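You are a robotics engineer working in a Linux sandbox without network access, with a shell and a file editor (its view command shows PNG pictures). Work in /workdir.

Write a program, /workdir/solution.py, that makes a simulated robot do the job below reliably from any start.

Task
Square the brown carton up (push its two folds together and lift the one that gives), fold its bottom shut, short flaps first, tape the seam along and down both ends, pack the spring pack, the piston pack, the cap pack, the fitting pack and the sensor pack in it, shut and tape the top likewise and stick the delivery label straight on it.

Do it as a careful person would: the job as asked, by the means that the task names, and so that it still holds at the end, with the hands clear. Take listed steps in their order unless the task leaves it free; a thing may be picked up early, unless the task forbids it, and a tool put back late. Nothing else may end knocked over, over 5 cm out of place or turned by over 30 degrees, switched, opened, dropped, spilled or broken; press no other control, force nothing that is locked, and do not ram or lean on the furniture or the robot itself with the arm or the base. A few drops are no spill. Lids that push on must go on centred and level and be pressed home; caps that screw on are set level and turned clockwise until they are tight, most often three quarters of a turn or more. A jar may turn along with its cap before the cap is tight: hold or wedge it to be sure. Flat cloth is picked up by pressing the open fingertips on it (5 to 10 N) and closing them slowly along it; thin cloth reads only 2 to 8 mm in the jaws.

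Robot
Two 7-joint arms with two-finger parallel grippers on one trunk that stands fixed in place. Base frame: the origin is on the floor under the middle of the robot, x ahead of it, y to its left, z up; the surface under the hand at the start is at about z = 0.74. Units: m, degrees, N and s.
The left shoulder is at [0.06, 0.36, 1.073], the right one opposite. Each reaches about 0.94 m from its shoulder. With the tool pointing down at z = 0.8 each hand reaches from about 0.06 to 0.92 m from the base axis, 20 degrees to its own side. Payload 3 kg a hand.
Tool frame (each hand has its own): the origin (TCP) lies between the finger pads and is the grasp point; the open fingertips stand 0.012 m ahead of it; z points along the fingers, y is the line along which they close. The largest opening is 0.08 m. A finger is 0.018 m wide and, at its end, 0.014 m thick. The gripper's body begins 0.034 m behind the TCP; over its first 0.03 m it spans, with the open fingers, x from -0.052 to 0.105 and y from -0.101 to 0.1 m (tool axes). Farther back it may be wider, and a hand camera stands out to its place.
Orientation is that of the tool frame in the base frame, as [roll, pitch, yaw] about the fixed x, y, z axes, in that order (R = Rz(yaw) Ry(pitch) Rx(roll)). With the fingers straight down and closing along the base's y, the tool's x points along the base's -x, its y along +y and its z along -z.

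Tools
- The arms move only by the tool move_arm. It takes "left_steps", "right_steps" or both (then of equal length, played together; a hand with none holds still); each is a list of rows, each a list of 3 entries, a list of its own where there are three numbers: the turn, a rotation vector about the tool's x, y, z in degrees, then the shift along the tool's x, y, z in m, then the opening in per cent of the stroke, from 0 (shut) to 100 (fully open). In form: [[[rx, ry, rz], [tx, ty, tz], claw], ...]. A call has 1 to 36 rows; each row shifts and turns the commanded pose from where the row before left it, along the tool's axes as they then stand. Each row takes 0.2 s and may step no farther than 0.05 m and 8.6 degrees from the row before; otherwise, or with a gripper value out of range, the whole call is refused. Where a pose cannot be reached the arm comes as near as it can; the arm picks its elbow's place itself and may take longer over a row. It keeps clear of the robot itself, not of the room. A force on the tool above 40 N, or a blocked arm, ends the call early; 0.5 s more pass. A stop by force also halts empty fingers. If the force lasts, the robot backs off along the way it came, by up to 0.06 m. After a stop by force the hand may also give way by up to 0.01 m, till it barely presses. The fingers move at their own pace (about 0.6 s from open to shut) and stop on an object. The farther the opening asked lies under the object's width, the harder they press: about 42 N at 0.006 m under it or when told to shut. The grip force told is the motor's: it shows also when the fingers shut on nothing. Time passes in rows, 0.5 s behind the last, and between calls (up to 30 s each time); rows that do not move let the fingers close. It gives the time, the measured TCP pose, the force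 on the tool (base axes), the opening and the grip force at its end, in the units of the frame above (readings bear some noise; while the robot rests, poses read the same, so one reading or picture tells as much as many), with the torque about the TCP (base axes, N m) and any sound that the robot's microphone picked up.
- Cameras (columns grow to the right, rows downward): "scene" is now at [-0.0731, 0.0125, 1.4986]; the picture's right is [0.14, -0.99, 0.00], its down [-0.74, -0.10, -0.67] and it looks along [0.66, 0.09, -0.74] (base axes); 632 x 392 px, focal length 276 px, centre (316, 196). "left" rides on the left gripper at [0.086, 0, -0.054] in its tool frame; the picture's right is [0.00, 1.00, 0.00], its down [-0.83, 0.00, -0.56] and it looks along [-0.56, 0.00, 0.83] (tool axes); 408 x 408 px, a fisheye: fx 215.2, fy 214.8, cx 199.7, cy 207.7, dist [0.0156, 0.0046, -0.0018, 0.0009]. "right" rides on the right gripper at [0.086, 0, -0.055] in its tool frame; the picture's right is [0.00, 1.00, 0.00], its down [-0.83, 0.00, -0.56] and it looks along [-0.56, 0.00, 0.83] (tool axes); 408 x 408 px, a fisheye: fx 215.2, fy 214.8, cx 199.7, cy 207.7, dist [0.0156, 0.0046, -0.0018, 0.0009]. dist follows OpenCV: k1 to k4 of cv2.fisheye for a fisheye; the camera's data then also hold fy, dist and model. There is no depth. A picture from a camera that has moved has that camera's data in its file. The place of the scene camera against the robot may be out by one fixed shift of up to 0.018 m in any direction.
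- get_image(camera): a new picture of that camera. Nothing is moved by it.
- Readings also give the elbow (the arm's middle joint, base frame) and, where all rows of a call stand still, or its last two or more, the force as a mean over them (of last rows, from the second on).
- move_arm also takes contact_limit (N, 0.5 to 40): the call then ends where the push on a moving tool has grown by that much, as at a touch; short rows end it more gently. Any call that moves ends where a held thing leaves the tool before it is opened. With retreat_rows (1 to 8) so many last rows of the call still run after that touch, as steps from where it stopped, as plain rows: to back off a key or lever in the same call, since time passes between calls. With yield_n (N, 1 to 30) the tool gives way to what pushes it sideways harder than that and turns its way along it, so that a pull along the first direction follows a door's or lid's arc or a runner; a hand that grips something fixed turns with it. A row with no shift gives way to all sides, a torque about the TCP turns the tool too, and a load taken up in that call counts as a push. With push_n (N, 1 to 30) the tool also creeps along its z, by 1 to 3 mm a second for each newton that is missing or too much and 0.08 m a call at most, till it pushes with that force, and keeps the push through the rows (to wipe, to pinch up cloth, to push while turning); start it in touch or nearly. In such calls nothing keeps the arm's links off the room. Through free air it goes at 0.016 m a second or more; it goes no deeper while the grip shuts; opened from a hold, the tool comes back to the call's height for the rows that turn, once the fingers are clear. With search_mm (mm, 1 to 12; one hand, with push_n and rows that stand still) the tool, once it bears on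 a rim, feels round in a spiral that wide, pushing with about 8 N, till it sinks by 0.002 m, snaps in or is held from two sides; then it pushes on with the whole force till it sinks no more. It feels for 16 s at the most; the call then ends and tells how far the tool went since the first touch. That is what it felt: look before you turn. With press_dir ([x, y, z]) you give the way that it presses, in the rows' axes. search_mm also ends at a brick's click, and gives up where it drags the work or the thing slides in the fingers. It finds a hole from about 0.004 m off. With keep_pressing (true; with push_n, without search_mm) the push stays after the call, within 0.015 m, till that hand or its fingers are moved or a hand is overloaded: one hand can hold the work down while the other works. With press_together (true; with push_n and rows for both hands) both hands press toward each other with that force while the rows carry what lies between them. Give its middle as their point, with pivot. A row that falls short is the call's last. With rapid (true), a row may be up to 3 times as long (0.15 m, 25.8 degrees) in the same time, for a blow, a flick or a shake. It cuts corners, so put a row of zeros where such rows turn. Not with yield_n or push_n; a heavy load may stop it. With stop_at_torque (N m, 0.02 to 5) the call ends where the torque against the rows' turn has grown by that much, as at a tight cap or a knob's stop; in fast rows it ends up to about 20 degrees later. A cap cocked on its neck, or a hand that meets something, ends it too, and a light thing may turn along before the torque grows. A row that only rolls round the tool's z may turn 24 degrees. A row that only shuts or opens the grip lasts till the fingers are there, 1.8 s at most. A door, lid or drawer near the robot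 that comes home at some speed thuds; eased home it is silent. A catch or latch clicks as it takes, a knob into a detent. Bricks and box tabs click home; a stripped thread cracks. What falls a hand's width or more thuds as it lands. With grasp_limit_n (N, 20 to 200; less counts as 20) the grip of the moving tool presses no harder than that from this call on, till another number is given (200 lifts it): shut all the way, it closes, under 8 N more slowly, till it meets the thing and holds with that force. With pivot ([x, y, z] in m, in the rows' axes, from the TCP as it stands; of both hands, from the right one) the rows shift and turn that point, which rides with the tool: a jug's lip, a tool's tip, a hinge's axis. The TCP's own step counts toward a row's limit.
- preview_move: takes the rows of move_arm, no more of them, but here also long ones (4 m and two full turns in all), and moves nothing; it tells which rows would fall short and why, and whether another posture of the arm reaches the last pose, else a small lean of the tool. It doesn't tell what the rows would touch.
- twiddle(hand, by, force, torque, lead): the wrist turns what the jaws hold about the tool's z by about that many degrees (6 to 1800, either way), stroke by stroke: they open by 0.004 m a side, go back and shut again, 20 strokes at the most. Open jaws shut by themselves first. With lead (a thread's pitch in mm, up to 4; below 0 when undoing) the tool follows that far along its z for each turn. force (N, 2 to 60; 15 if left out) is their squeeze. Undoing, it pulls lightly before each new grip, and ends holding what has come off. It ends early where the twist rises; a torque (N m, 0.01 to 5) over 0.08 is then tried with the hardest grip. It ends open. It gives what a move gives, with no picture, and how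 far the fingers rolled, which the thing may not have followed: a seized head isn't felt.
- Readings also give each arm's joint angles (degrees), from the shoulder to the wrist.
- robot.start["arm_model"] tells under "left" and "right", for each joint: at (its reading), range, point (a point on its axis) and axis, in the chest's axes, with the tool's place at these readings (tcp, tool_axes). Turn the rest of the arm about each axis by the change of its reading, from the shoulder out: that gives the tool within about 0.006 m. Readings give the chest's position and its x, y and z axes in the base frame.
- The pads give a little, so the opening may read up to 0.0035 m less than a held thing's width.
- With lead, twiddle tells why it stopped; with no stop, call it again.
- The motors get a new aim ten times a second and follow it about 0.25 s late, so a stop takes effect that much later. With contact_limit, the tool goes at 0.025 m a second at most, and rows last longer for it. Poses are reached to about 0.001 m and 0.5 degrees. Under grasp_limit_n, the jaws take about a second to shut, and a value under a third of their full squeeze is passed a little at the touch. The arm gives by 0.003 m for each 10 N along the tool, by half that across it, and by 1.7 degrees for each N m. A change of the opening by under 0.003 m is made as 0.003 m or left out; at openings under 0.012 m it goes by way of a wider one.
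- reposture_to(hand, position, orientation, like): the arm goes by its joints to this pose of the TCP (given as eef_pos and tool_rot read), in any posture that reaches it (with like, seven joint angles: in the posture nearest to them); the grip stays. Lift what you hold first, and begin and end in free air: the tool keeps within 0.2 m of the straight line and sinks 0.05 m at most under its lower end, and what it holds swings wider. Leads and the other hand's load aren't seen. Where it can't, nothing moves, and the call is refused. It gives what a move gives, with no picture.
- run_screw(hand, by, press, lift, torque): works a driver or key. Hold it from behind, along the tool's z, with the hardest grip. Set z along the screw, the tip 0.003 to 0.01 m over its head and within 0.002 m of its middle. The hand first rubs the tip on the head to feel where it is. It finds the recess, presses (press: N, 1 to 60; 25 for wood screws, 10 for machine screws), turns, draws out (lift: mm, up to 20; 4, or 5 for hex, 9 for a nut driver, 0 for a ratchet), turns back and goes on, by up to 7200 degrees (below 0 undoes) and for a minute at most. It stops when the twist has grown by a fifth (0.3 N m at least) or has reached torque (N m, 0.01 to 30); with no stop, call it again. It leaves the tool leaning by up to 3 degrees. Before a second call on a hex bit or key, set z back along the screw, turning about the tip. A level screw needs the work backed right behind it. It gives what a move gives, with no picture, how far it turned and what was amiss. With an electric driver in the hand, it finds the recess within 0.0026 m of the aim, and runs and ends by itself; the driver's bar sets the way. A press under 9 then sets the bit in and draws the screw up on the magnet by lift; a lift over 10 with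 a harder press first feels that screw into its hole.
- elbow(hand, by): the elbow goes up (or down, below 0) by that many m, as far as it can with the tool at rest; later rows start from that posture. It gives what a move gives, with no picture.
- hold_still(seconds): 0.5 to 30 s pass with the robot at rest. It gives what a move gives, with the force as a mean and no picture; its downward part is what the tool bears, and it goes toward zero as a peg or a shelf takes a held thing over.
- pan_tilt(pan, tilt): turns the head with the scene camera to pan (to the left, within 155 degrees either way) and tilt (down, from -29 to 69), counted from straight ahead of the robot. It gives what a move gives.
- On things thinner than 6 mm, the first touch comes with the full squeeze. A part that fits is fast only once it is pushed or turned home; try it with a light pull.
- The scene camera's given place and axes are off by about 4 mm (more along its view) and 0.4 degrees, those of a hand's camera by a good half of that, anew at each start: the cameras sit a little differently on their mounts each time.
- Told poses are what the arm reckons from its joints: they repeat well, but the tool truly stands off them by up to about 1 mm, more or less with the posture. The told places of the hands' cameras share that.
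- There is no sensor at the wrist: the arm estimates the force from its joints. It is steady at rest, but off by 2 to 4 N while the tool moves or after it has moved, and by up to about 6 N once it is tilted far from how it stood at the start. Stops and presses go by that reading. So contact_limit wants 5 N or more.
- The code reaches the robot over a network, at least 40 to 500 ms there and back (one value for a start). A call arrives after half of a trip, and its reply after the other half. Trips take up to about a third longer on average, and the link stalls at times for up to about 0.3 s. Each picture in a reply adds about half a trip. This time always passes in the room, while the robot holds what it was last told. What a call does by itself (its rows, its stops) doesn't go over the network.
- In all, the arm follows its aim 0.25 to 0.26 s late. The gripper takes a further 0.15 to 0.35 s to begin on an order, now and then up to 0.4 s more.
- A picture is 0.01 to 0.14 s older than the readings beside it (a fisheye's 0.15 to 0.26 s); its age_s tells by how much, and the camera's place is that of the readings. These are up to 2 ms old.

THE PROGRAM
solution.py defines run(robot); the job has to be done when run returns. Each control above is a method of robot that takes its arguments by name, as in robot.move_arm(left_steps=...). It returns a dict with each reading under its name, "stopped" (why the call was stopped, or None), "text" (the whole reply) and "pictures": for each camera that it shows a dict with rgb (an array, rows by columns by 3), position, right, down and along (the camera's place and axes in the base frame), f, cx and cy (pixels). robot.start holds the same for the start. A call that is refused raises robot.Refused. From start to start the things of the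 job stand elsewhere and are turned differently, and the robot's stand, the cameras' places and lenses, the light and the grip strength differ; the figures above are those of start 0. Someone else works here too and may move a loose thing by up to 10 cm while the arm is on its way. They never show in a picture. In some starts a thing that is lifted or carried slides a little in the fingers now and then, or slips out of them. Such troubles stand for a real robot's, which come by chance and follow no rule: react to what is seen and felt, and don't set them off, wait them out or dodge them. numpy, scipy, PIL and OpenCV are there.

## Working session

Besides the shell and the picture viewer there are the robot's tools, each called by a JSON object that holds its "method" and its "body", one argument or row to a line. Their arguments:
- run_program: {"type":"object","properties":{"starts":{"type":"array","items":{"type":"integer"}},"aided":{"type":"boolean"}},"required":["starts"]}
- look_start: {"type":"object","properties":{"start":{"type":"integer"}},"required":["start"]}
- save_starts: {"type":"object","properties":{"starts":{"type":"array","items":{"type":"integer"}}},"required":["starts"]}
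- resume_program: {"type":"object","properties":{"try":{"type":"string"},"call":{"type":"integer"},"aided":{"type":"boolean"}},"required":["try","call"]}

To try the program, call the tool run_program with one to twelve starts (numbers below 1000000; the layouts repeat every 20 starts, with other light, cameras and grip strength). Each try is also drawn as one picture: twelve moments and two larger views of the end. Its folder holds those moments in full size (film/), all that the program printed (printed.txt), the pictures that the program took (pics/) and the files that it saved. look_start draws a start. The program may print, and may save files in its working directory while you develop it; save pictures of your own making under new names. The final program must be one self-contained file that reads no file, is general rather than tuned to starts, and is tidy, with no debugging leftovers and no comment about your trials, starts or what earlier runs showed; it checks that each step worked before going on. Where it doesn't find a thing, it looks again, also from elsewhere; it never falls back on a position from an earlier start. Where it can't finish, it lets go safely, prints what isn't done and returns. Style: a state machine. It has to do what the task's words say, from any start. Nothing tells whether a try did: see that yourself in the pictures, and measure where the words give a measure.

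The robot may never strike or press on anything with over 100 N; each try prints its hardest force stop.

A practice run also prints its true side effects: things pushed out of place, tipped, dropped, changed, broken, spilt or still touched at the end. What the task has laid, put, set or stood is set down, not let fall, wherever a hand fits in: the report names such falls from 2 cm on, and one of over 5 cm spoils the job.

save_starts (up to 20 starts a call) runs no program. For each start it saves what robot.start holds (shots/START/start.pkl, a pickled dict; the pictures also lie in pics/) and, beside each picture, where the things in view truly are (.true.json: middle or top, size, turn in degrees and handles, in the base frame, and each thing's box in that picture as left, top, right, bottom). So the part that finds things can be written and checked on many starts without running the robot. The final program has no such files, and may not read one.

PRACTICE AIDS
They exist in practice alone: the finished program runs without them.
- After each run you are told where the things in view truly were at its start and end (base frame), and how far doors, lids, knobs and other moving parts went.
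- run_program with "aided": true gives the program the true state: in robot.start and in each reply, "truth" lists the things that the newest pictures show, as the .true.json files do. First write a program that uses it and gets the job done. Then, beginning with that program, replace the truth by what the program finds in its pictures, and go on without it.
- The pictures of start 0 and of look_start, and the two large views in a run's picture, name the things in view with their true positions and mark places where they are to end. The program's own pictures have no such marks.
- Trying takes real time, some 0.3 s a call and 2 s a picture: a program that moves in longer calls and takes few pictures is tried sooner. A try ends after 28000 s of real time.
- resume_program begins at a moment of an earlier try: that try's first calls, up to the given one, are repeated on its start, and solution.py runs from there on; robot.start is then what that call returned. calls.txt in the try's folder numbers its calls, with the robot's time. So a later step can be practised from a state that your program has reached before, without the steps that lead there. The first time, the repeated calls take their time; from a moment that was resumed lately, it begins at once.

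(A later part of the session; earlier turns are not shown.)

```bash
cd /workdir && cat src/50_job*
```

```text
# ----------------------------------------------------------------- the job

STEPS = ("squaring the carton up", "folding its bottom shut", "taping its bottom", "packing",
         "folding its top shut", "taping its top", "sticking the label on")
SURVEY = (((0.57, 0.12, 1.1), (0.57, -0.28, 1.1)), ((0.72, 0.2, 1.05), (0.72, -0.45, 1.05)),
          ((0.7, -0.05, 1.07), (0.5, -0.5, 1.05)), ((0.5, 0.28, 1.05), (0.62, -0.2, 1.1)))
HOVER = 0.13                            # from this high a hand takes a last look at its target
TRIES = {"clear": 20, "align": 14, "inspect": 14, "crease": 6, "pack": 20,      # entries allowed; others have four
         "tape": 6, "restore_gun": 16, "check_seam": 10}
FALLBACK = {"crack": "align", "square": "align", "stand": "align",              # where to go on after trouble
            "crease": "inspect", "shut": "inspect", "tape": "restore_gun", "label": "check_label"}


class Job:
    """The state machine: each state does one step and returns the state to follow."""

    def __init__(self, robot):
        self.arms, self.scene = Arms(robot), Scene()
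        self.wall, self.skew = None, FLAT_SKEW  # the carton while it lies
        self.box = None                     # and once it stands
        self.packed = []                    # the packs as they lie in it
        self.carrying = ()                  # the hands that bear a load
        self.has_gun = self.rubbed = False
        self.done = 0                       # how many of the STEPS are done
        self.entries = collections.Counter()

    def run(self, state):
        """Goes through the states; one that meets trouble lets go and begins anew."""
        while state:
            self.entries[state.__name__] += 1
            if self.entries[state.__name__] > TRIES.get(state.__name__, 4):
                break
            try:
                state = state()
            except (Trouble, self.arms.robot.Refused) as trouble:
                print(f"Trouble in state {state.__name__}: {trouble}")
                self.let_go()
                state = getattr(self, FALLBACK.get(state.__name__, state.__name__))
        self.let_go()
        print("Not done: " + ", ".join(STEPS[self.done:]) if STEPS[self.done:] else "The job is done.")

    def finished(self, steps):
        if steps > self.done:
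            self.done = steps
            self.entries.clear()

    # -- getting about

    def travel(self, goals, load=0.0):
        """Takes hands to their goals; an arm whose joints wind up on the way is unwound and goes on."""
        arms = self.arms
        for tries_left in (2, 1, 0):
            try:
                return arms.move({hand: self.scene.route(hand, arms.aims[hand], goal, load) for hand, goal in goals.items()})
            except Trouble:
                if not tries_left or not arms.short or arms.lost_hold:
                    raise
                for hand in arms.short:
                    arms.reposture(hand, arms.easy_posture[hand], 1.08)

    def go(self, hand, goal, load=0.0):
        self.travel({hand: goal}, load)

    def go_both(self, goal):
        """Takes both hands to the poses that a function gives for each side."""
        self.travel({hand: goal(SIDE[hand]) for hand in HANDS})

    def go_alone(self, hand, goal):
        """Takes one hand to a pose and the other one out of its way."""
        self.go_both(lambda side: goal if side == SIDE[hand] else aside_pose(side))

    def let_go(self):
        """Sets down whatever the hands bear, opens them and lifts them clear."""
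        arms = self.arms
        for step in (self.return_gun, self.lower_load, self.release,
                     *(functools.partial(self.go, hand, aside_pose(SIDE[hand])) for hand in ("left", "right", "left"))):
            try:
                step()
            except (Trouble, arms.robot.Refused) as trouble:
                print(f"Trouble in letting go: {trouble}")

    def lower_load(self):
        hands, self.carrying = self.carrying, ()
        if hands and not self.arms.lost_hold and all(self.arms.opening(hand) > 0.0015 for hand in hands):
            drop = min(self.arms.aims[hand].at[2] for hand in hands) - TABLE - 0.02
            self.arms.move({hand: [self.arms.aims[hand].shifted(-drop * Z)] for hand in hands}, contact_limit=7)

    def release(self):
        arms = self.arms
        for hand in HANDS:
            if arms.aims[hand].opening < arms.opening(hand) - 0.002:
                arms.jaws([hand], min(OPEN, arms.opening(hand) + 0.012))
        arms.move({hand: [arms.aims[hand].backed(0.03 * (arms.aims[hand].at[2] < 1.03))] for hand in HANDS}, step=0.015)

    # -- looking

    def look_round(self, places):
        self.travel({hand: Pose(vec(*at), DOWN, OPEN) for hand, at in zip(HANDS, places)})
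        return self.arms.look(*HANDS)

    def see_carton(self, faces, guess, shapes, spread):
        """Looks at the carton from both sides and fits a model to it; if need be, from elsewhere too."""
        views = []
        for viewpoint in (guess, guess._replace(yaw=guess.yaw - 25), guess._replace(yaw=guess.yaw + 25)):
            self.go_both(lambda side: park_pose(viewpoint, side))
            for hand in HANDS:
                self.arms.ease(hand)
            views += self.arms.look(*HANDS)
            for view, block in itertools.product(views[-2:], self.scene.clutter()):
                view.hide(block.faces(), 0)
            spot, values, quality = find_carton(views, faces, guess, shapes, spread)
            if quality > 0.65:
                self.scene.carton = spot, faces(spot, *values)
                return spot, values
        raise Trouble("the carton was not found")

    def expect_lying(self, wall, skew):
        self.wall, self.skew = wall, skew
        self.scene.carton = wall, lying_faces(wall, skew)

    def see_lying(self):
        shapes = [[skew] for skew in (self.skew, 6, 30, 52, 75)]
        self.wall, (skew,) = self.see_carton(lying_faces, self.wall, shapes, [15])
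        self.skew = max(skew, FLAT_SKEW)

    def expect_box(self, **changes):
        self.box = self.box._replace(**changes)
        self.scene.carton = self.box.spot, self.box.faces()

    def see_box(self, **changes):
        self.expect_box(**changes)
        upright = self.box.upright
        shapes = [self.box[2:], (80, 0, 0, 0, 0), (90, -45, -45, 20, 20), (90, 40, 40, 86, 86), (90, 90, 90, 90, 90)]
        spot, angles = self.see_carton(lambda s, *a: Standing(s, upright, *a).faces(), self.box.spot, shapes,
                                       (8, 14, 14, 14, 14))
        self.box = Standing(spot, upright, angles[0], *np.clip(angles[1:], -90, 90))

    def see_pack(self, hand, pack):
        """Looks at a pack from where the hand is and, if need be, from higher up."""
        if not self.scene.find_packs(self.arms.look(hand), [pack.name]):
            self.arms.lead(hand, self.arms.aims[hand].shifted(0.08 * Z))
            if not self.scene.find_packs(self.arms.look(hand), [pack.name]):
                self.scene.packs[pack.name] = pack.at(None)
                raise Trouble(f"the {pack.name} is not where it was")
        return self.scene.packs[pack.name]

    def find_lost_packs(self):
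        """Looks round for the packs whose places are not known, and closely at what might be them."""
        scene, views = self.scene, []

        def lost():
            return [name for name, pack in scene.packs.items() if not pack.spot]
        for places in SURVEY:
            if not lost():
                return
            views += self.look_round(places)
            scene.find_packs(views, lost())
            for name in lost() * (len(views) > 2):
                for pose in scene.close_looks(views, scene.packs[name]):
                    self.go_alone("left", pose)
                    if scene.find_packs(self.arms.look("left"), [name]):
                        break
        if lost():
            raise Trouble(f"the {lost()[0]} was not found")

    # -- handling packs

    def pick(self, pack, grasp):
        """Takes a pack with the left hand; None if it turns out to lie elsewhere."""
        self.go_alone("left", pack_grasp(pack, *grasp).shifted(HOVER * Z))
        seen = self.see_pack("left", pack)
        if seen.spot.distance(pack.spot) > 0.008 or abs(seen.spot.yaw - pack.spot.yaw) > 8 or seen.height != pack.height:
            return None
        pose = pack_grasp(seen, *grasp)
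        self.scene.upset.add(pack.name)
        self.arms.lead("left", pose.shifted(0.03 * Z))
        if self.arms.lead("left", pose, contact_limit=10):
            raise Trouble(f"the fingers met something on their way to the {pack.name}")
        self.arms.grip(["left"], gripped_size(pack, grasp[0]) - 0.001, 0.005, 30)
        self.scene.packs[pack.name] = pack.at(None)
        self.carrying = ("left",)
        self.arms.lead("left", self.arms.aims["left"].shifted(0.02 * Z), step=0.01)
        return seen

    def restage(self, pack, grasp, moved):
        if not self.pick(pack, grasp):
            return
        pose = pack_grasp(moved, *grasp)
        self.go("left", pose.opened(None).shifted(0.025 * Z), pack.height)
        self.arms.lead("left", pose.opened(None).shifted(-0.001 * Z), contact_limit=7)
        self.arms.jaws(["left"], pose.opening)
        self.carrying = ()
        self.scene.packs[pack.name] = moved
        self.scene.upset.discard(pack.name)
        self.arms.lead("left", pose.shifted(HOVER * Z))
        self.see_pack("left", moved)

    def drag(self, pack, hand, pose, shift):
        self.go_alone(hand, pose.shifted(HOVER * Z))
        error = self.see_pack(hand, pack).spot.point() - pack.spot.point()
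        if np.linalg.norm(error) > 0.008:
            return
        pose = self.press(hand, pose.shifted(error))
        self.arms.lead(hand, pose.shifted(shift), step=0.01)
        self.scene.packs[pack.name] = pack.shifted(error + shift)
        self.arms.lead(hand, pose.shifted(shift + HOVER * Z))
        self.see_pack(hand, self.scene.packs[pack.name])

    def press(self, hand, pose):
        """Lowers the hand on what it should touch at the pose and presses on it lightly."""
        self.arms.lead(hand, pose.shifted(0.015 * Z))
        if not self.arms.lead(hand, pose.shifted(-0.007 * Z), contact_limit=6):
            raise Trouble("the fingers found nothing to press on")
        pose = pose.at_height(self.arms.aims[hand].at[2] - 0.003)
        self.arms.lead(hand, pose)
        return pose

    def make_room(self, packs, zones):
        """Moves one of the packs out of the way; False if none can be moved."""
        scene = self.scene
        plans = itertools.chain(
            ((self.restage, pack, scene.staging(pack, zones, True)) for pack in packs),
            ((self.drag, pack, scene.drag(pack)) for pack in packs if not grasps(pack, scene.obstacles(pack.name), False)),
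            ((self.restage, pack, scene.staging(pack, zones, False)) for pack in packs if intrudes(pack, zones)))
        for act, pack, plan in plans:
            if plan:
                act(pack, *plan)
                return True
        return False

    def free(self, pack):
        """Moves the pack that is to be packed next, or else its neighbours, so that the hand gets at it."""
        zones = self.scene.work_zones()[-1:]
        around = [Block(pack.spot, span(0.14), span(0.23), (0, 0.001))]
        neighbours = [other for other in self.scene.packs.values() if other != pack and intrudes(other, around)]
        if not self.make_room([pack], zones) and not self.make_room(neighbours, around + zones):
            raise Trouble(f"the hand cannot get at the {pack.name}")

    # -- states: making room

    def survey(self):
        views = []
        for places in SURVEY:
            views += self.look_round(places)
            if len(views) > 2 and self.scene.survey(views):
                self.wall = wall_spot(self.scene.carton[0])
                return self.clear
        raise Trouble("not all things were found")

    def clear(self):
        """Moves the packs that lie where the carton is to be worked on, one each time."""
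        self.find_lost_packs()
        scene, zones = self.scene, self.scene.work_zones()
        if self.make_room([pack for pack in scene.packs.values() if scene.in_the_way(pack, zones)], zones):
            return self.clear
        return self.align

    def align(self):
        """Looks how far the lying carton is open; if it is flat, slides it to where it has room."""
        self.see_lying()
        if self.skew > 60:
            return self.stand
        goal, flat = self.scene.opening, flat_spot(self.wall)
        leeway = self.entries["align"]
        if self.skew > 25 or flat.distance(goal) < 0.005 * leeway and abs(flat.yaw - goal.yaw) < 1.5 * leeway:
            return self.square if self.skew > 7 else self.crack
        self.go_alone("right", flat_press(flat, 0.03))
        rise = self.press("right", flat_press(flat, 0)).at[2] - flat_press(flat, 0).at[2]
        self.arms.lead("right", *(flat_press(spot, rise) for spot in spots_between(flat, goal, 8)), step=0.01)
        self.expect_lying(wall_spot(goal), self.skew)
        return self.align

    # -- states: erecting the carton

    def crack(self):
        """Pushes the two folds together and lifts the one that gives."""
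        wall, arms = self.wall, self.arms

        def hands(skew, depth, standoff=0.0):
            return lambda side: fold_stop(wall, 2, standoff) if side > 0 else fold_push(wall, skew, depth)
        self.go_both(lambda side: hands(2, -0.007, 0.006)(side).shifted(0.025 * Z))
        arms.lead_both(lambda side: [hands(2, -0.007, 0.006)(side)], step=0.01)
        for way in (((2, 0.015), (2, 0.026)), ((2.5, 0.026), (3, 0.026), (4, 0.026), (6, 0.026)),
                    ((10, 0.022), (20, 0.014), (30, 0.008), (45, 0.005), (30, 0), (15, 0), (10, -0.01))):
            arms.lead_both(lambda side: [hands(*stage)(side) for stage in way], step=0.006)
        arms.lead("left", fold_stop(wall, 2, 0.006))
        self.expect_lying(wall, 12)
        return self.align

    def square(self):
        """Raises the fold and bends the carton over past square, so that it stays open."""
        wall, skew, arms = self.wall, self.skew, self.arms

        def hands(angle, standoff, push, gap):
            return lambda side: fold_stop(wall, angle, standoff) if side > 0 else fold_nest(wall, angle, push, gap)
        self.go_both(lambda side: hands(skew, 0.008, -0.015, 0.006)(side).shifted(0.025 * Z))
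        arms.lead_both(lambda side: [hands(skew, 0.008, -0.015, 0.006)(side), hands(skew, 0, 0, 0.006)(side)], step=0.01)
        self.expect_lying(wall, 90)
        arms.lead_both(lambda side: [hands(angle, 0, 0.003, np.interp(angle, [76, 90], [0.006, -0.008]))(side)
                                     for angle in sweep(skew, 90, 2.5)])
        away = fold_stop(wall, 90, 0.008)
        arms.lead("left", away, away.at_height(1.05), aside_pose(1))

        def bent(angle):
< truncated lines 305-492 >
...anging.shifted(-length * sin(angle) * home.along).at_height(TABLE + length * cos(angle) + 0.029 * sin(angle))
                             for angle in sweep(0, 34, 3)), goal.shifted(0.001 * Z), step=0.012)
        arms.jaws(["right"], 0.05)
        self.carrying = ()
        arms.lead("right", goal.shifted(HOVER * Z))

    def restore_gun(self):
        """Brings a gun that has slipped from the fingers back to its place, a step each time."""
        scene, arms = self.scene, self.arms
        gun, side, edgewise = self.see_gun()
        if scene.gun_in_place(gun, side, edgewise):
            return self.check_seam
        toward, margin = scene.gun_end(gun, side)
        if not edgewise and side > 0 and min(scene.gun_margins(gun_grasp(gun).opened(0.05))) > 0.01:
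            self.take_gun(gun)
            self.return_gun()
        elif not edgewise and margin > 0.008:
            self.relay_gun(gun, side, toward)
        else:
            pose, shifts = scene.gun_tipping(gun, side) if edgewise else scene.gun_drag(gun, side)
            self.go("right", pose.shifted(0.03 * Z))
            pose = self.press("right", pose)
            arms.lead("right", *map(pose.shifted, shifts), pose.shifted(shifts[-1] + 0.05 * Z), step=0.01)
        return self.restore_gun

    def roll(self, step, *stations, slack=0.0):
        """Leads the gun's roller through stations, given as (along the seam, over the flaps, lean)."""
        fine = [stations[0]] + [station for a, b in zip(stations, stations[1:])
                                for station in np.linspace(a, b, 2 + int(abs(a[2] - b[2]) / 8))[1:]]
        self.arms.lead("right", *(roller_pose(self.box.spot, self.box.upright, *station, slack) for station in fine), step=step)

    def tack(self):
        """Presses the tape's end on the far wall till it is heard to come off the roll."""
        for depth, lean in ((0.045, 15), (0.043, 10), (0.04, 20), (0.036, 15), (0.032, 5)):
            self.roll(0.02, (0.142, -depth, lean))
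            self.roll(0.004, *[(0.123, -depth, lean)] * 3)
            if "rip" in self.arms.heard:
                return lean
        raise Trouble("the tape does not stick")

    def tape(self):
        """Runs the tape up the far end, along the seam and down the near end, and parts it there."""
        self.slide_box(self.scene.taping)
        box, upright, arms = self.box.spot, self.box.upright, self.arms
        gun, *lie = self.see_gun()
        if not self.scene.gun_in_place(gun, *lie):
            return self.restore_gun
        arms.swing_out()
        self.go("left", seam_hold(box, upright, 0.075))
        arms.lead("left", *(seam_hold(box, upright, rise) for rise in (0.055, 0.04, 0.025, 0.012, -0.008)), step=0.007)
        self.take_gun(gun)
        self.skim(self.beside_box())
        arms.lead("right", self.beside_box(), step=0.03)
        self.roll(0.03, (0.1, 0.04, 8), (0.147, 0.03, 15), (0.145, -0.01, 15))
        lean = self.tack()
        self.roll(0.005, (0.123, -0.005, lean), (0.124, 0.021, lean), *[(0.116, 0.021, 8)] * 2)
        arms.resync("right")
        arms.bear_down("right", 0.026, 0.005)
        roll = functools.partial(self.roll, slack=arms.aims["right"].at[2] - roller_pose(box, upright, 0.116, 0.007, 8).at[2])
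        roll(0.005, (0.05, 0.007, 8))
        arms.lead("left", seam_hold(box, upright, 0.012).shifted(0.02 * Z), edge_hold(box, upright, 0.03).shifted(0.04 * box.left),
                  edge_hold(box, upright, 0.01))
        arms.lead("left", edge_hold(box, upright, -0.01), step=0.005)
        roll(0.008, (-0.1, 0.007, 20), (-0.123, 0.007, 20), (-0.144, 0.008, 40))
        roll(0.016, (-0.144, 0.008, 40), (-0.142, -0.012, 82))
        roll(0.004, (-0.13, -0.012, 82), (-0.13, -0.012, 82), (-0.13, -0.045, 82))
        roll(0.016, (-0.145, -0.042, 82), (-0.155, -0.055, 40))
        self.entries["strips"] += 1
        arms.lead("right", arms.aims["right"].shifted(-0.14 * box.left), step=0.02)
        arms.lead("left", edge_hold(box, upright, 0.04))
        self.return_gun()
        self.expect_box(left=90, right=90, near=90, far=90)
        return self.check_seam

    def check_seam(self):
        """Looks whether the tape holds the flaps shut and runs down both ends."""
        self.see_box()
        box, upright, views = self.box.spot, self.box.upright, []
        if min(self.box.left, self.box.right) < 70:
            return self.tape
        self.go("left", aside_pose(1))
        for pose in end_views(box, upright):
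            self.go("right", within_reach("right", pose))
            views += self.arms.look("right")
        self.go("right", park_pose(box, -1))
        if min(tape_cover(views, box, upright)) < (0.92 if self.entries["strips"] < 3 else 0.7):
            return self.tape
        self.finished(6 if upright else 3)
        return self.label if upright else self.turn_over

    def turn_over(self):
        """Tips the box onto its far end and on onto its taped bottom, held between both hands."""
        if self.entries["turn_over"] > 1:
            self.see_box()
        self.slide_box(self.scene.work)
        box, goal = self.box.spot, self.scene.work
        self.roll_box(box, goal, -180, (-0.045, 0.165), (0.05, 0.1685), 0.247)
        self.roll_box(goal, goal, -90, (-0.022, 0.1685), (0.045, 0.092), 0.205)
        self.arms.lead_both(lambda side: [squeeze_pose(goal.point(0.045, 0, 0.1), goal, side, 0, 0.03)])
        self.box = Standing(goal, True)
        return self.splay

    def roll_box(self, now, goal, roll, grip, landing, height):
        """A quarter turn; the grip and its landing are given as (along, height)."""
        arms = self.arms

        def hold(side, spot, place, angle, gap=-0.009):
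            return squeeze_pose(spot.point(place[0], 0, place[1]), spot, side, angle, gap)
        if roll == -180:
            self.go_both(lambda side: hold(side, now, grip, roll, 0.03))
        arms.lead_both(lambda side: [hold(side, now, grip, roll, 0.012)], step=0.02)
        arms.lead_both(lambda side: [hold(side, now, grip, roll)] * 3, step=0.007)
        if (arms.force("left") - arms.force("right")) @ now.left < 16:
            raise Trouble("the hands do not feel the box between them")
        self.carrying = HANDS
        angles = sweep(0, 90, 6)
        places = [(grip[0] + (landing[0] - grip[0]) * angle / 90, height) for angle in angles]
        arms.lead_both(lambda side: [hold(side, now, (grip[0], height), roll)]
                       + [hold(side, goal, place, roll + angle) for place, angle in zip(places, angles)]
                       + [hold(side, goal, (landing[0], landing[1] + 0.012), roll + 90)], step=0.02)
        arms.lead_both(lambda side: [hold(side, goal, landing, roll + 90), hold(side, goal, landing, roll + 90, 0.012)], step=0.004)
        self.carrying = ()

    # -- states: packing and labelling

    def pack(self):
        """Puts the next pack in the box."""
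        scene, box = self.scene, self.box.spot
        if not scene.packs:
            self.finished(4)
            return self.inspect
        if self.packed and self.entries["repack"] < 3 and regrasp(box, self.packed):
            return self.repack
        pack = next(iter(scene.packs.values()))
        floors = {2 * CARD, *(other.top for other in self.packed)}
        if not pack.spot and self.see_packed([way._replace(floor=floor) for way in pack.ways_to_lie() for floor in floors]):
            return self.pack
        self.find_lost_packs()
        pack = scene.packs[pack.name]
        ways = grasps(pack, scene.obstacles(pack.name), True)
        if not ways:
            self.free(pack)
            return self.pack
        stations = packing_way(box, pack, self.packed)
        if not stations:
            print(f"There is no room in the box for the {pack.name}.")
            return None
        if self.pick(pack, ways[0]):
            self.go("left", packing_pose(box, pack, *stations[0]).at_height(TABLE + HINGE[True] + pack.height), pack.height)
            self.stow(pack, stations)
        return self.pack

    def repack(self):
        """Takes up again a pack that has come down too soon, and brings it to its place."""
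        arms, box = self.arms, self.box.spot
        pose = regrasp(box, self.packed)
        self.go_alone("left", pose.at_height(TABLE + 0.2))
        arms.lead("left", pose.shifted(0.03 * Z), step=0.02)
        pack = self.packed.pop()._replace(spot=None, floor=0.0)
        self.scene.packs = {pack.name: pack, **self.scene.packs}
        if arms.lead("left", pose, contact_limit=10):
            raise Trouble(f"the fingers met something on their way to the {pack.name}")
        arms.grip(["left"], pack.width - 0.001, 0.005, 30)
        self.carrying = ("left",)
        arms.lead("left", arms.aims["left"].shifted(0.035 * Z), step=0.01)
        self.stow(pack, packing_way(box, pack, self.packed) or [(0.0, -0.012, 2 * CARD)])
        return self.pack

    def stow(self, pack, stations):
        """Leads the held pack along its way in the box, again and a little higher if it catches, and lets it go."""
        arms, box = self.arms, self.box.spot
        way = [packing_pose(box, pack, *station) for station in stations]
        arms.lead("left", way[0].shifted(0.03 * Z), step=0.015)
        for rise in (0.0, 0.007):
            arms.lead("left", *(pose.shifted(rise * Z) for pose in way), contact_limit=12)
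            if deviation(arms.aims["left"], way[-1])[0] < 0.015:
                break
        if arms.aims["left"].at[2] > way[-1].at[2] + 0.03:
            raise Trouble(f"the {pack.name} does not go into the box")
        arms.jaws(["left"], pack.width + 0.009)
        self.carrying = ()
        arms.lead("left", arms.aims["left"].shifted(0.025 * Z), way[0].at_height(TABLE + 0.2), step=0.02)
        lying = landed(box, pack, *stations[-1])
        if not self.see_packed([lying]):
            self.note_packed(lying)

    def see_packed(self, ways):
        """Looks into the box for a pack that lies in one of these ways, and for where the others are now."""
        box = self.box.spot
        self.go_alone("left", inspecting_pose(box))
        view = self.arms.look("left")[0]
        if len(self.packed) < len(PUSHES):
            self.packed = [find_packed(view, [other], box, []) or other for other in self.packed]
        pack = find_packed(view, ways, box, self.packed)
        if pack:
            under = [other.top for other in self.packed if other.block().clearance(pack.spot.point()[None]) < 0]
            self.note_packed(pack._replace(floor=max([min(pack.floor, 2 * CARD)] + under)))
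        return bool(pack)

    def note_packed(self, pack):
        self.packed.append(pack)
        del self.scene.packs[pack.name]

    def take_label(self):
        """Slips a finger under the label's free end, shuts the jaws on it and peels it off."""
        scene, arms = self.scene, self.arms
        views = []
        for azimuth in (180, 140, 220):
            self.go_alone("left", watching(scene.label.point(0, 0, FEEDER[2]), scene.label.yaw + azimuth, 10, 0.15))
            views += arms.look("left")
            label = find_label(views, scene.area, scene.label)
            if label:
                break
        else:
            raise Trouble("the label was not found")
        scene.label = label

        def jaw(forward, up, opening):
            return label_jaw(label, FEEDER[2], forward, up, 50, opening)
        self.go("left", jaw(-0.06, -0.01, 0.04))
        arms.lead("left", *(jaw(*at, 0.04) for at in ((-0.0265, -0.012), (-0.0265, 0.003), (-0.013, 0.023), (-0.01, 0.012))),
                  step=0.005)
        arms.lead("left", *(jaw(-0.01, 0.012, opening) for opening in (0.032, 0.024, 0.016, 0.008, 0, 0, 0, 0)), grasp_limit_n=20)
        arms.lead("left", jaw(-0.02, 0.025, 0), jaw(-0.045, 0.05, 0), jaw(-0.075, 0.08, 0), jaw(-0.115, 0.12, 0), step=0.008)

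    def see_held_label(self, middle):
        """Looks from the right how the label hangs in the left hand, about that middle."""
        arms, views = self.arms, []
        arms.swing_out()
        for azimuth in (-56, -40, -75):
            self.go("right", within_reach("right", watching(middle, self.box.spot.yaw + azimuth, 15, 0.2)))
            views += arms.look("right")
            views[-1].hide(hand_faces(arms.pose("left"), finger_parts(0.0)))
            slip = find_held_label(views, arms.pose("left"))
            if slip is not None:
                return slip * (abs(slip) > (0.004, 0.004, 2.5))
        raise Trouble("the label is not in the hand")

    def label(self):
        """Lays the label on one half of the top and rubs it down."""
        self.slide_box(self.scene.work)
        arms, height = self.arms, HINGE[True] + CARD
        goal = label_spot(self.box.spot)
        self.take_label()
        arms.ease("left")
        self.go("left", label_jaw(goal, height, 0.024, 0.115, 55, 0.0), 0.11)
        across, out, twist = self.see_held_label(goal.point(0.035, 0, height + 0.075))

        def jaw(forward, up, opening=0.0):
            at, axes, _ = label_jaw(goal, height, forward, up, 55, opening)
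            return placing(vec(across, 0, max(out, 0)), at, axes @ turn(Y, -twist), opening)
        arms.lead("left", jaw(0.024, 0.1), jaw(0.024, 0.076), jaw(-0.003, 0.033), jaw(-0.009, 0.0127), step=0.006)
        self.go("right", label_press(goal, height + 0.012, 0.043, 45).backed(0.04))
        arms.lead("right", *(label_press(goal, height + rise, 0.043, 45) for rise in (0.012, -0.003)), step=0.008)
        arms.lead("left", *(jaw(-0.009, 0.0127, opening) for opening in (0.01, 0.02, 0.03, 0.03, 0.03)))
        arms.lead("left", jaw(-0.03, 0.0127, 0.03), jaw(-0.06, 0.03, 0.03), step=0.006)
        arms.lead("left", jaw(-0.06, 0.04, 0.03).shifted(0.16 * goal.left))
        self.go("left", aside_pose(1))
        arms.lead("right", label_press(goal, height + 0.02, 0.043, 45))
        self.rub(goal)
        return self.check_label

    def rub(self, label):
        """Presses each of the label's panels down."""
        for along in (LABEL_PANEL, 0.0, -LABEL_PANEL):
            self.arms.lead("right", *(label_press(label, HINGE[True] + CARD + rise, along, 10)
                                      for rise in (0.02, 0.005, 0.002, 0, -0.002, -0.0035, -0.0035, -0.0035, 0.02)), step=0.008)
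        self.rubbed = True

    def check_label(self):
        """Looks whether the label lies on the box, and straight."""
        self.see_box()
        goal = label_spot(self.box.spot)
        stuck = find_label_on(self.arms.look("right"), goal, HINGE[True] + CARD)
        if not stuck:
            return self.label
        if not self.rubbed:
            self.go_alone("right", label_press(stuck, HINGE[True] + 0.04, LABEL_PANEL, 10))
            self.rub(stuck)
            return self.check_label
        if abs(stuck.yaw - goal.yaw) < 8:
            self.finished(7)
        return None


def run(robot):
    job = Job(robot)
    job.run(job.survey)
```

```bash
cd /workdir && sed -n 303,495p src/50_job.py
```

```text
        def bent(angle):
            slid = wall.shifted(-wall.left * np.interp(angle, [120, 133], [0, 0.025]))
            return fold_nest(slid, angle, 0.003, np.interp(angle, [95, 120], [-0.008, -0.002]), np.interp(angle, [110, 133], [15, 9]))
        arms.lead("right", *map(bent, sweep(90, 133, 3)))
        arms.lead("right", bent(133).shifted(0.1 * Z - 0.08 * wall.left), step=0.01)
        self.expect_lying(wall.shifted(-0.025 * wall.left), 73)
        return self.align

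    def stand(self):
        """Lifts the open sleeve by a bottom flap and stands it up, bottom uppermost."""
        wall, skew, arms, goal = self.wall, self.skew, self.arms, self.scene.work
        grip = hoist_pose(wall, skew)
        self.go_alone("left", grip.backed(0.05))
        arms.lead("left", grip, step=0.02)
        arms.grip(["left"], CARD, 0.002, 60)
        self.carrying = ("left",)
        standing = hanging_pose(goal, skew)
        way = [Pose(grip.at + (standing.at - grip.at) * angle / 90, turn(wall.left, angle) @ grip.axes)
               .at_height(TABLE + 0.24 * sin(angle) + 0.16 * cos(angle) + 0.045) for angle in range(0, 91, 15)]
        arms.lead("left", *way, standing.shifted(0.045 * Z), standing.shifted(0.02 * Z), step=0.025)
        arms.lead("left", standing, step=0.005)
        arms.jaws(["left"], 0.04)
        self.carrying = ()
        self.box = Standing(goal, False, skew)
        return self.splay

    def splay(self):
        """Holds the carton square by its long flaps and bends these out of the short ones' way."""
        self.see_box()
        box, arms, goal = self.box, self.arms, self.scene.work

        def pinch(side, angle, spot=goal, skew=90.0, lift=0.0):
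            return pinch_pose(spot, box.upright, side, angle, skew, lift)

        def bend(first, last):
            arms.lead_both(lambda side: [pinch(side, angle, lift=np.interp(-angle, [42, 80], [0, 0.08]) * box.upright)
                                         for angle in sweep(first, last, 5)])
        first = {1: min(box.left, 0), -1: min(box.right, 0)}
        self.go_both(lambda side: pinch(side, first[side], box.spot, box.skew).opened(0.05).backed(0.045))
        if arms.lead_both(lambda side: [pinch(side, first[side], box.spot, box.skew)], contact_limit=12):
            raise Trouble("the fingers met the edge of a long flap")
        arms.grip(HANDS, CARD, 0.002, 60)
        self.carrying = HANDS
        arms.lead_both(lambda side: [pinch(side, first[side], spot, box.skew + (90 - box.skew) * k / 4)
                                     for k, spot in enumerate(spots_between(box.spot, goal, 4), 1)], step=0.01)
        if not box.upright or not box.is_splayed():
            bend(max(first.values()), -90)
            if not box.upright:
                arms.wait(8)
            bend(-90, -42)
            first = {1: -42, -1: -42}
        arms.jaws(HANDS, 0.03)
        self.carrying = ()
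        arms.lead_both(lambda side: [pinch(side, first[side]).backed(0.06)])
        self.expect_box(spot=goal, skew=90, left=first[1], right=first[-1])
        return self.inspect

    def inspect(self):
        """Looks at the open carton and names what it needs next."""
        self.see_box()
        box, goal = self.box, self.scene.work
        if abs(box.skew - 90) > 6 or not box.is_splayed() or box.spot.distance(goal) > 0.025 or abs(box.spot.yaw - goal.yaw) > 6:
            return self.splay
        self.finished(1)
        if box.upright and self.scene.packs:
            return self.pack
        return self.crease if min(box.near, box.far) < 30 else self.shut

    # -- states: shutting and taping

    def crease(self):
        """Presses on a short flap's edge, which keeps the carton from sliding, and draws it inward."""
        box, upright = self.box.spot, self.box.upright
        end, first = (1, self.box.far) if self.box.far < 30 else (-1, self.box.near)
        first *= first > 10
        edge = short_flap_pose(box, upright, end, first)
        self.go_alone("right", edge.shifted(0.02 * Z))
        depth = self.press("right", edge).at[2] - edge.at[2] - 0.001
        way = [short_flap_pose(box, upright, end, angle, depth + np.interp(angle, [10, 40], [0, 0.003]))
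               for angle in (first, *sweep(first, 92, 5))]
        if self.arms.lead("right", *way, contact_limit=25):
            raise Trouble("the fingers slipped off the short flap")
        way = [short_flap_pose(box, upright, end, angle, 0.002) for angle in sweep(92, 44, 8)]
        self.arms.lead("right", *way, way[-1].shifted(0.03 * Z), step=0.02)
        self.expect_box(**{"far" if end > 0 else "near": 44})
        return self.inspect

    def shut(self):
        """Holds the short flaps down and folds the long ones over them."""
        box, upright, arms = self.box.spot, self.box.upright, self.arms

        def long_flap(side, angles, standoff=0.0):
            return [long_flap_pose(box, upright, side, angle, standoff) for angle in angles]
        under = {side: long_flap(side, [angle], 0.018)[0] for side, angle in ((1, self.box.left), (-1, self.box.right))}
        self.go_both(lambda side: under[1].shifted(0.05 * box.left) if side > 0 else short_flaps_hold(box, upright, 0.11))
        arms.move({"left": [under[1]], "right": [short_flaps_hold(box, upright, 0.06)]})
        arms.lead("right", short_flaps_hold(box, upright, 0.001), step=0.006)
        arms.bear_down("right", 0.011, 0.0055)
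        arms.lead("left", *long_flap(1, sweep(self.box.left, 69, 6)), step=0.012)
        arms.lead("right", short_flaps_hold(box, upright, 0.006).backed(0.01), short_flaps_hold(box, upright, 0.002).backed(0.09),
                  step=0.02)
        arms.lead("left", *long_flap(1, sweep(69, 90, 7)), step=0.012)
        if arms.force("left")[2] < 4:
            raise Trouble("the left flap got away")
        outside = under[-1].shifted(-0.05 * box.left)
        arms.lead("right", outside.at_height(arms.aims["right"].at[2] + 0.03), outside, under[-1])
        arms.lead("right", *long_flap(-1, sweep(self.box.right, 90, 7)), step=0.012)
        arms.wait(2)
        arms.lead_both(lambda side: long_flap(side, sweep(90, 35, 10)) + long_flap(side, [30], 0.02), step=0.02)
        self.see_box(left=40, right=40, near=86, far=86)
        if min(self.box.left, self.box.right) < 20:
            raise Trouble("a long flap did not stay folded")
        self.finished(5 if upright else 2)
        return self.tape

    def slide_box(self, goal):
        """Slides and turns the box between both hands."""
        for _ in range(3):
            now, upright = self.box.spot, self.box.upright
            if now.distance(goal) < 0.012 and abs(now.yaw - goal.yaw) < 4:
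                return
            self.arms.swing_out()
            self.go_both(lambda side: hug_pose(now, upright, side, 0.012))
            self.arms.lead_both(lambda side: [hug_pose(spot, upright, side, -0.003) for spot in [now, *spots_between(now, goal, 8)]]
                                + [hug_pose(goal, upright, side, 0.012)], step=0.01)
            self.see_box(spot=goal)
        raise Trouble("the box did not slide to its place")

    def see_gun(self):
        """Looks for the gun at its place and all round; returns its spot, its side and whether it is on edge."""
        home, views = self.scene.gun, []
        for offset in ((0, 0, 0.17), (-0.03, -0.03, 0.33), (0.12, 0.03, 0.3), (0.03, 0.25, 0.34)):
            self.go("right", gun_grasp(home).opened(0.05).shifted(vec(*offset)))
            views += self.arms.look("right")
            gun, *lie = find_gun(views, home)
            if gun and not self.scene.gun_in_place(gun, *lie):
                self.go("right", within_reach("right", Pose(gun.point(-0.05, 0, 0.28), DOWN)))
                views += self.arms.look("right")
                gun, *lie = find_gun(views, gun)
            if gun:
                return gun, *lie
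        raise Trouble("the tape gun was not found")

    def take_handle(self, pose, force):
        arms = self.arms
        self.go("right", pose.shifted(0.04 * Z))
        if arms.lead("right", pose, contact_limit=10):
            raise Trouble("the fingers met something on their way to the tape gun")
        arms.grip(["right"], 0.022, 0.003, force)

    def take_gun(self, gun):
        self.take_handle(gun_grasp(gun).opened(0.05), 200)
        self.has_gun = True
        self.arms.lead("right", skimming(gun_grasp(gun)), step=0.005)

    def skim(self, goal):
        """Takes the gun to a pose, keeping it close to the table."""
        start = self.arms.aims["right"]
        way = between("right", start, goal, steps_needed("right", start, goal, 0.02))
        self.arms.lead("right", *map(skimming, way))

    def beside_box(self):
        return roller_pose(self.box.spot, self.box.upright, 0.0, 0.04, 8).shifted(-0.2 * self.box.spot.left)

    def return_gun(self):
        """Brings the gun, if the hand still holds it, back to its place."""
        arms, held, self.has_gun = self.arms, self.has_gun, False
        if held and arms.opening("right") > 0.012:
            if arms.aims["right"].at[2] > skimming(arms.aims["right"]).at[2] + 0.005:
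                arms.lead("right", arms.aims["right"].at_height(self.beside_box().at[2] + 0.02), self.beside_box(),
                          skimming(self.beside_box()), step=0.03)
            pose = gun_grasp(self.scene.gun)
            self.skim(pose)
            arms.lead("right", pose.shifted(-0.002 * Z), contact_limit=9)
            arms.jaws(["right"], 0.05)
            arms.lead("right", pose.shifted(HOVER * Z))

    def relay_gun(self, gun, side, toward):
        """Lets the gun swing down from a light grip on its end, and lays it in its place, head first."""
        arms, home = self.arms, self.scene.gun
        self.take_handle(gun_end_grasp(gun, side, toward), 20)
        self.carrying = ("right",)
        arms.lead("right", arms.aims["right"].at_height(TABLE + 0.325), step=0.012)
        goal = gun_end_grasp(home, 1, toward * side).opened(None)
        hanging = Pose(goal.at + 0.165 * home.along, turn(home.left, -35) @ goal.axes)
        self.go("right", hanging.at_height(TABLE + 0.325), 0.3)
        arms.lead("right", hanging.at_height(TABLE + 0.25), contact_limit=6)
        length = arms.aims["right"].at[2] - TABLE - 0.001
        arms.lead("right", *(hanging.shifted(-length * sin(angle) * home.along).at_height(TABLE + length * cos(angle) + 0.029 * sin(angle))
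                             for angle in sweep(0, 34, 3)), goal.shifted(0.001 * Z), step=0.012)
        arms.jaws(["right"], 0.05)
        self.carrying = ()
```

```bash
cd /workdir && cat src/30_arms.py && grep -n "def roller_pose" -A22 src/20_poses.py
```

```text
# ------------------------------------------------------------------ motion

TWIST_MIDDLE = {"left": -45, "right": 45}


def swing_twist(hand, axes):
    """Splits an orientation into the lean of the fingers and the wrist's turn within its range."""
    axis = np.cross(-Z, axes[:, 2])
    size = np.linalg.norm(axis)
    swing = axis / max(size, 1e-9) * math.degrees(math.atan2(size, -axes[2, 2]))
    camera = turn(swing, -1) @ axes[:, 0]
    twist = math.degrees(math.atan2(-camera[1], -camera[0]))
    return np.append(swing, TWIST_MIDDLE[hand] + wrap(twist - TWIST_MIDDLE[hand]))


def between(hand, first, last, count):
    """Even steps from one pose to another that never wind the wrist past its range."""
    places = np.linspace(first.at, last.at, count + 1)[1:]
    angles = np.linspace(swing_twist(hand, first.axes), swing_twist(hand, last.axes), count + 1)[1:]
    opening = first.opening if last.opening is None else last.opening
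    return [Pose(at, turn(a[:3], 1) @ turn(Z, a[3]) @ DOWN, opening) for at, a in zip(places, angles)]


def steps_needed(hand, first, last, step):
    change = swing_twist(hand, last.axes) - swing_twist(hand, first.axes)
    turning = np.linalg.norm(change[:3]) + abs(change[3])
    return max(1, math.ceil(np.linalg.norm(last.at - first.at) / step), math.ceil(turning / 8.4))


def row(first, last):
    """The row of move_arm that leads from one pose to the next."""
    return [Rotation.from_matrix(first.axes.T @ last.axes).as_rotvec(degrees=True).tolist(),
            ((last.at - first.at) @ first.axes).tolist(), float(np.clip(100 * last.opening / OPEN, 0, 100))]


def deviation(first, last):
    turned = Rotation.from_matrix(first.axes.T @ last.axes).magnitude()
    return np.linalg.norm(first.at - last.at), math.degrees(turned)


class Trouble(Exception):
    """A step did not go as it should."""


class Arms:
    """Leads the hands through poses and keeps track of where they were last told to be."""

    def __init__(self, robot):
        self.robot, self.reading = robot, robot.start
        self.aims = {hand: self.pose(hand) for hand in HANDS}
        self.easy_posture = {hand: self.reading[f"{hand}_joint angles"] for hand in HANDS}
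        self.casts = {}
        self.lost_hold, self.short = False, []  # a load fell; the hands whose joints held them back
        self.heard = ""                     # during the last move

    def pose(self, hand):
        axes = Rotation.from_euler("xyz", self.reading[f"{hand}_tool_rot"], degrees=True).as_matrix()
        return Pose(vec(*self.reading[f"{hand}_eef_pos"]), axes, self.reading[f"{hand}_opening"])

    def force(self, hand):
        return vec(*self.reading[f"{hand}_ft_force"])

    def opening(self, hand):
        return self.reading[f"{hand}_opening"]

    def resync(self, hand):
        self.aims[hand] = self.pose(hand).opened(self.aims[hand].opening)

    def move(self, ways, step=0.045, **options):
        """Plays equally long lists of poses, given by hand. True if a contact limit ended it."""
        hands, stations = list(ways), list(zip(*ways.values()))
        self.heard = ""
        while stations:
            steps = [tuple(self.aims[hand] for hand in hands)]
            for station in stations:
                legs = list(zip(hands, steps[-1], station))
                count = max(steps_needed(*leg, step * 1.01) for leg in legs)
                steps += zip(*(between(*leg, count) for leg in legs))
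            if self.play(dict(zip(hands, zip(*steps[:37]))), options):
                return True
            stations = steps[37:]
        return False

    def lead(self, hand, *poses, **options):
        return self.move({hand: poses}, **options)

    def lead_both(self, way, **options):
        """Plays the poses that a function gives for the left (1) and the right (-1) side."""
        return self.move({hand: way(SIDE[hand]) for hand in HANDS}, **options)

    def play(self, ways, options):
        rows = {f"{hand}_steps": [row(*leg) for leg in zip(way, way[1:])] for hand, way in ways.items()}
        self.aims.update({hand: way[-1] for hand, way in ways.items()})
        self.reading = self.robot.move_arm(**rows, **options)
        self.heard += self.reading.get("heard", "")
        stop = self.reading["stopped"]
        self.lost_hold = "left the tool" in (stop or "")
        self.short = [hand for hand in ways if any(f"{hand} hand out of reach" in key for key in self.reading)]
        misses = {hand: deviation(self.aims[hand], self.pose(hand)) for hand in HANDS}
        for hand, (shift, turned) in misses.items():
            if stop or hand in self.short or shift > 0.007 + 0.0004 * np.linalg.norm(self.force(hand)) or turned > 5:
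                self.resync(hand)
        if stop and ("contact_limit" not in options or self.lost_hold):
            raise Trouble(stop)
        if not stop and any(misses[hand][0] > 0.02 or misses[hand][1] > 8 for hand in ways):
            raise Trouble("a hand did not get to its pose")
        return bool(stop)

    def bear_down(self, hand, depth, give):
        """Lowers a hand by that depth, or till what it bears on makes the arm give by so much."""
        while True:
            lag = self.pose(hand).at[2] - self.aims[hand].at[2]
            step = min(depth, give - lag, 0.004)
            if step < 0.001:
                break
            self.lead(hand, *[self.aims[hand].shifted(-step * Z)] * 3)
            depth -= step
        if lag < 0.0015:
            raise Trouble("the hand found nothing to bear down on")

    def wait(self, seconds):
        self.reading = self.robot.hold_still(seconds=seconds)

    def jaws(self, hands, opening, force=200):
        """Opens or shuts the jaws and waits till they are there or hold something."""
        for _ in range(3):
            self.move({hand: [self.aims[hand].opened(opening)] * 3 for hand in hands}, grasp_limit_n=force)
            if all(abs(self.opening(hand) - opening) < 0.002 and opening > 0
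                   or self.reading[f"{hand}_gripper_force"] > 12 for hand in hands):
                return

    def grip(self, hands, size, tolerance, force=200):
        self.jaws(hands, 0.0, force)
        if any(abs(self.opening(hand) - size) > tolerance for hand in hands):
            raise Trouble("the jaws did not close on what they were to hold")

    def reposture(self, hand, like, height=0.0):
        """Moves the joints till they stand most like the given ones; False if only the elbow could be raised.

        The hand stays where it is, or rises if it is under the height.
        """
        x, y, z = self.reading[f"{hand}_eef_pos"]
        try:
            self.reading = self.robot.reposture_to(hand=hand, position=[x, y, max(z, height)],
                                                   orientation=self.reading[f"{hand}_tool_rot"], like=list(like))
            return True
        except self.robot.Refused:
            self.reading = self.robot.elbow(hand=hand, by=0.15)
            return False
        finally:
            self.resync(hand)

    def ease(self, hand):
        """Brings an arm whose joints have drifted back to a plain, elbow-up posture."""
        joints = self.reading[f"{hand}_joint angles"]
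        if abs(joints[2]) > 50 or abs(joints[4]) > 100 or joints[5] < 5:
            self.reposture(hand, self.easy_posture[hand])

    def swing_out(self):
        """Swings the right elbow out, so that the left hand has room under that forearm."""
        for _ in range(2):
            joints = self.reading["right_joint angles"]
            if self.reposture("right", (joints[0] + joints[2] - 60, 45, 65, joints[3], -35, joints[5], joints[6] + 20)):
                return
            self.reposture("right", self.easy_posture["right"], 1.12)

    def look(self, *hands):
        """A view from each of the hands, in which the other hand is masked as well."""
        self.move({hand: [self.aims[hand]] for hand in hands})
        views = []
        for hand in hands:
            self.resync(hand)
            view = View(self.robot.get_image(camera=hand)["pictures"][hand], self.pose(hand))
            view.hide(hand_faces(self.pose(HANDS[1 - HANDS.index(hand)]), HAND_PARTS))
            if hand not in self.casts:
                self.casts[hand] = view.table_cast()
            views.append(view.balance(self.casts[hand]))
        return views


161:def roller_pose(box, upright, along, rise, lean, slack=0.0):
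162-    """The gun with its roller's axis so far along the seam and so high over the shut flaps.
163-
164-    By the slack, the roller stands farther out of the hand than it should.
165-    """
166-    axes = gun_axes(box, lean)
167-    return Pose(box.point(along, 0, HINGE[upright] + CARD + rise) - axes @ (ROLLER - slack * X), axes @ turn(Y, -GUN_TILT))
168-
169-
170-def squeeze_pose(middle, box, side, roll, gap):
171-    """Open fingertips on a long wall; roll turns the camera from up (0) over near (-90) to down."""
172-    tilt = np.interp(roll, [-180, -90, -30, 0], [-8, 0, 0, 10])
173-    axes = aim(-side * box.left, Z * cos(roll) + box.along * sin(roll)) @ turn(Y, -tilt)
174-    reach = TIP * cos(tilt) + HALF_FINGER * abs(sin(tilt))
175-    return Pose(middle + side * box.left * (WIDTH / 2 + CARD + gap + reach), axes, OPEN)
176-
177-
178-def gripped_size(pack, turned):
179-    return pack.length if turned % 180 else pack.width
180-
181-
182-def pack_grasp(pack, turned, tilt):
183-    """Jaws on a pack's upper edge; turned by 0 or 180 they take it across its width."""
```

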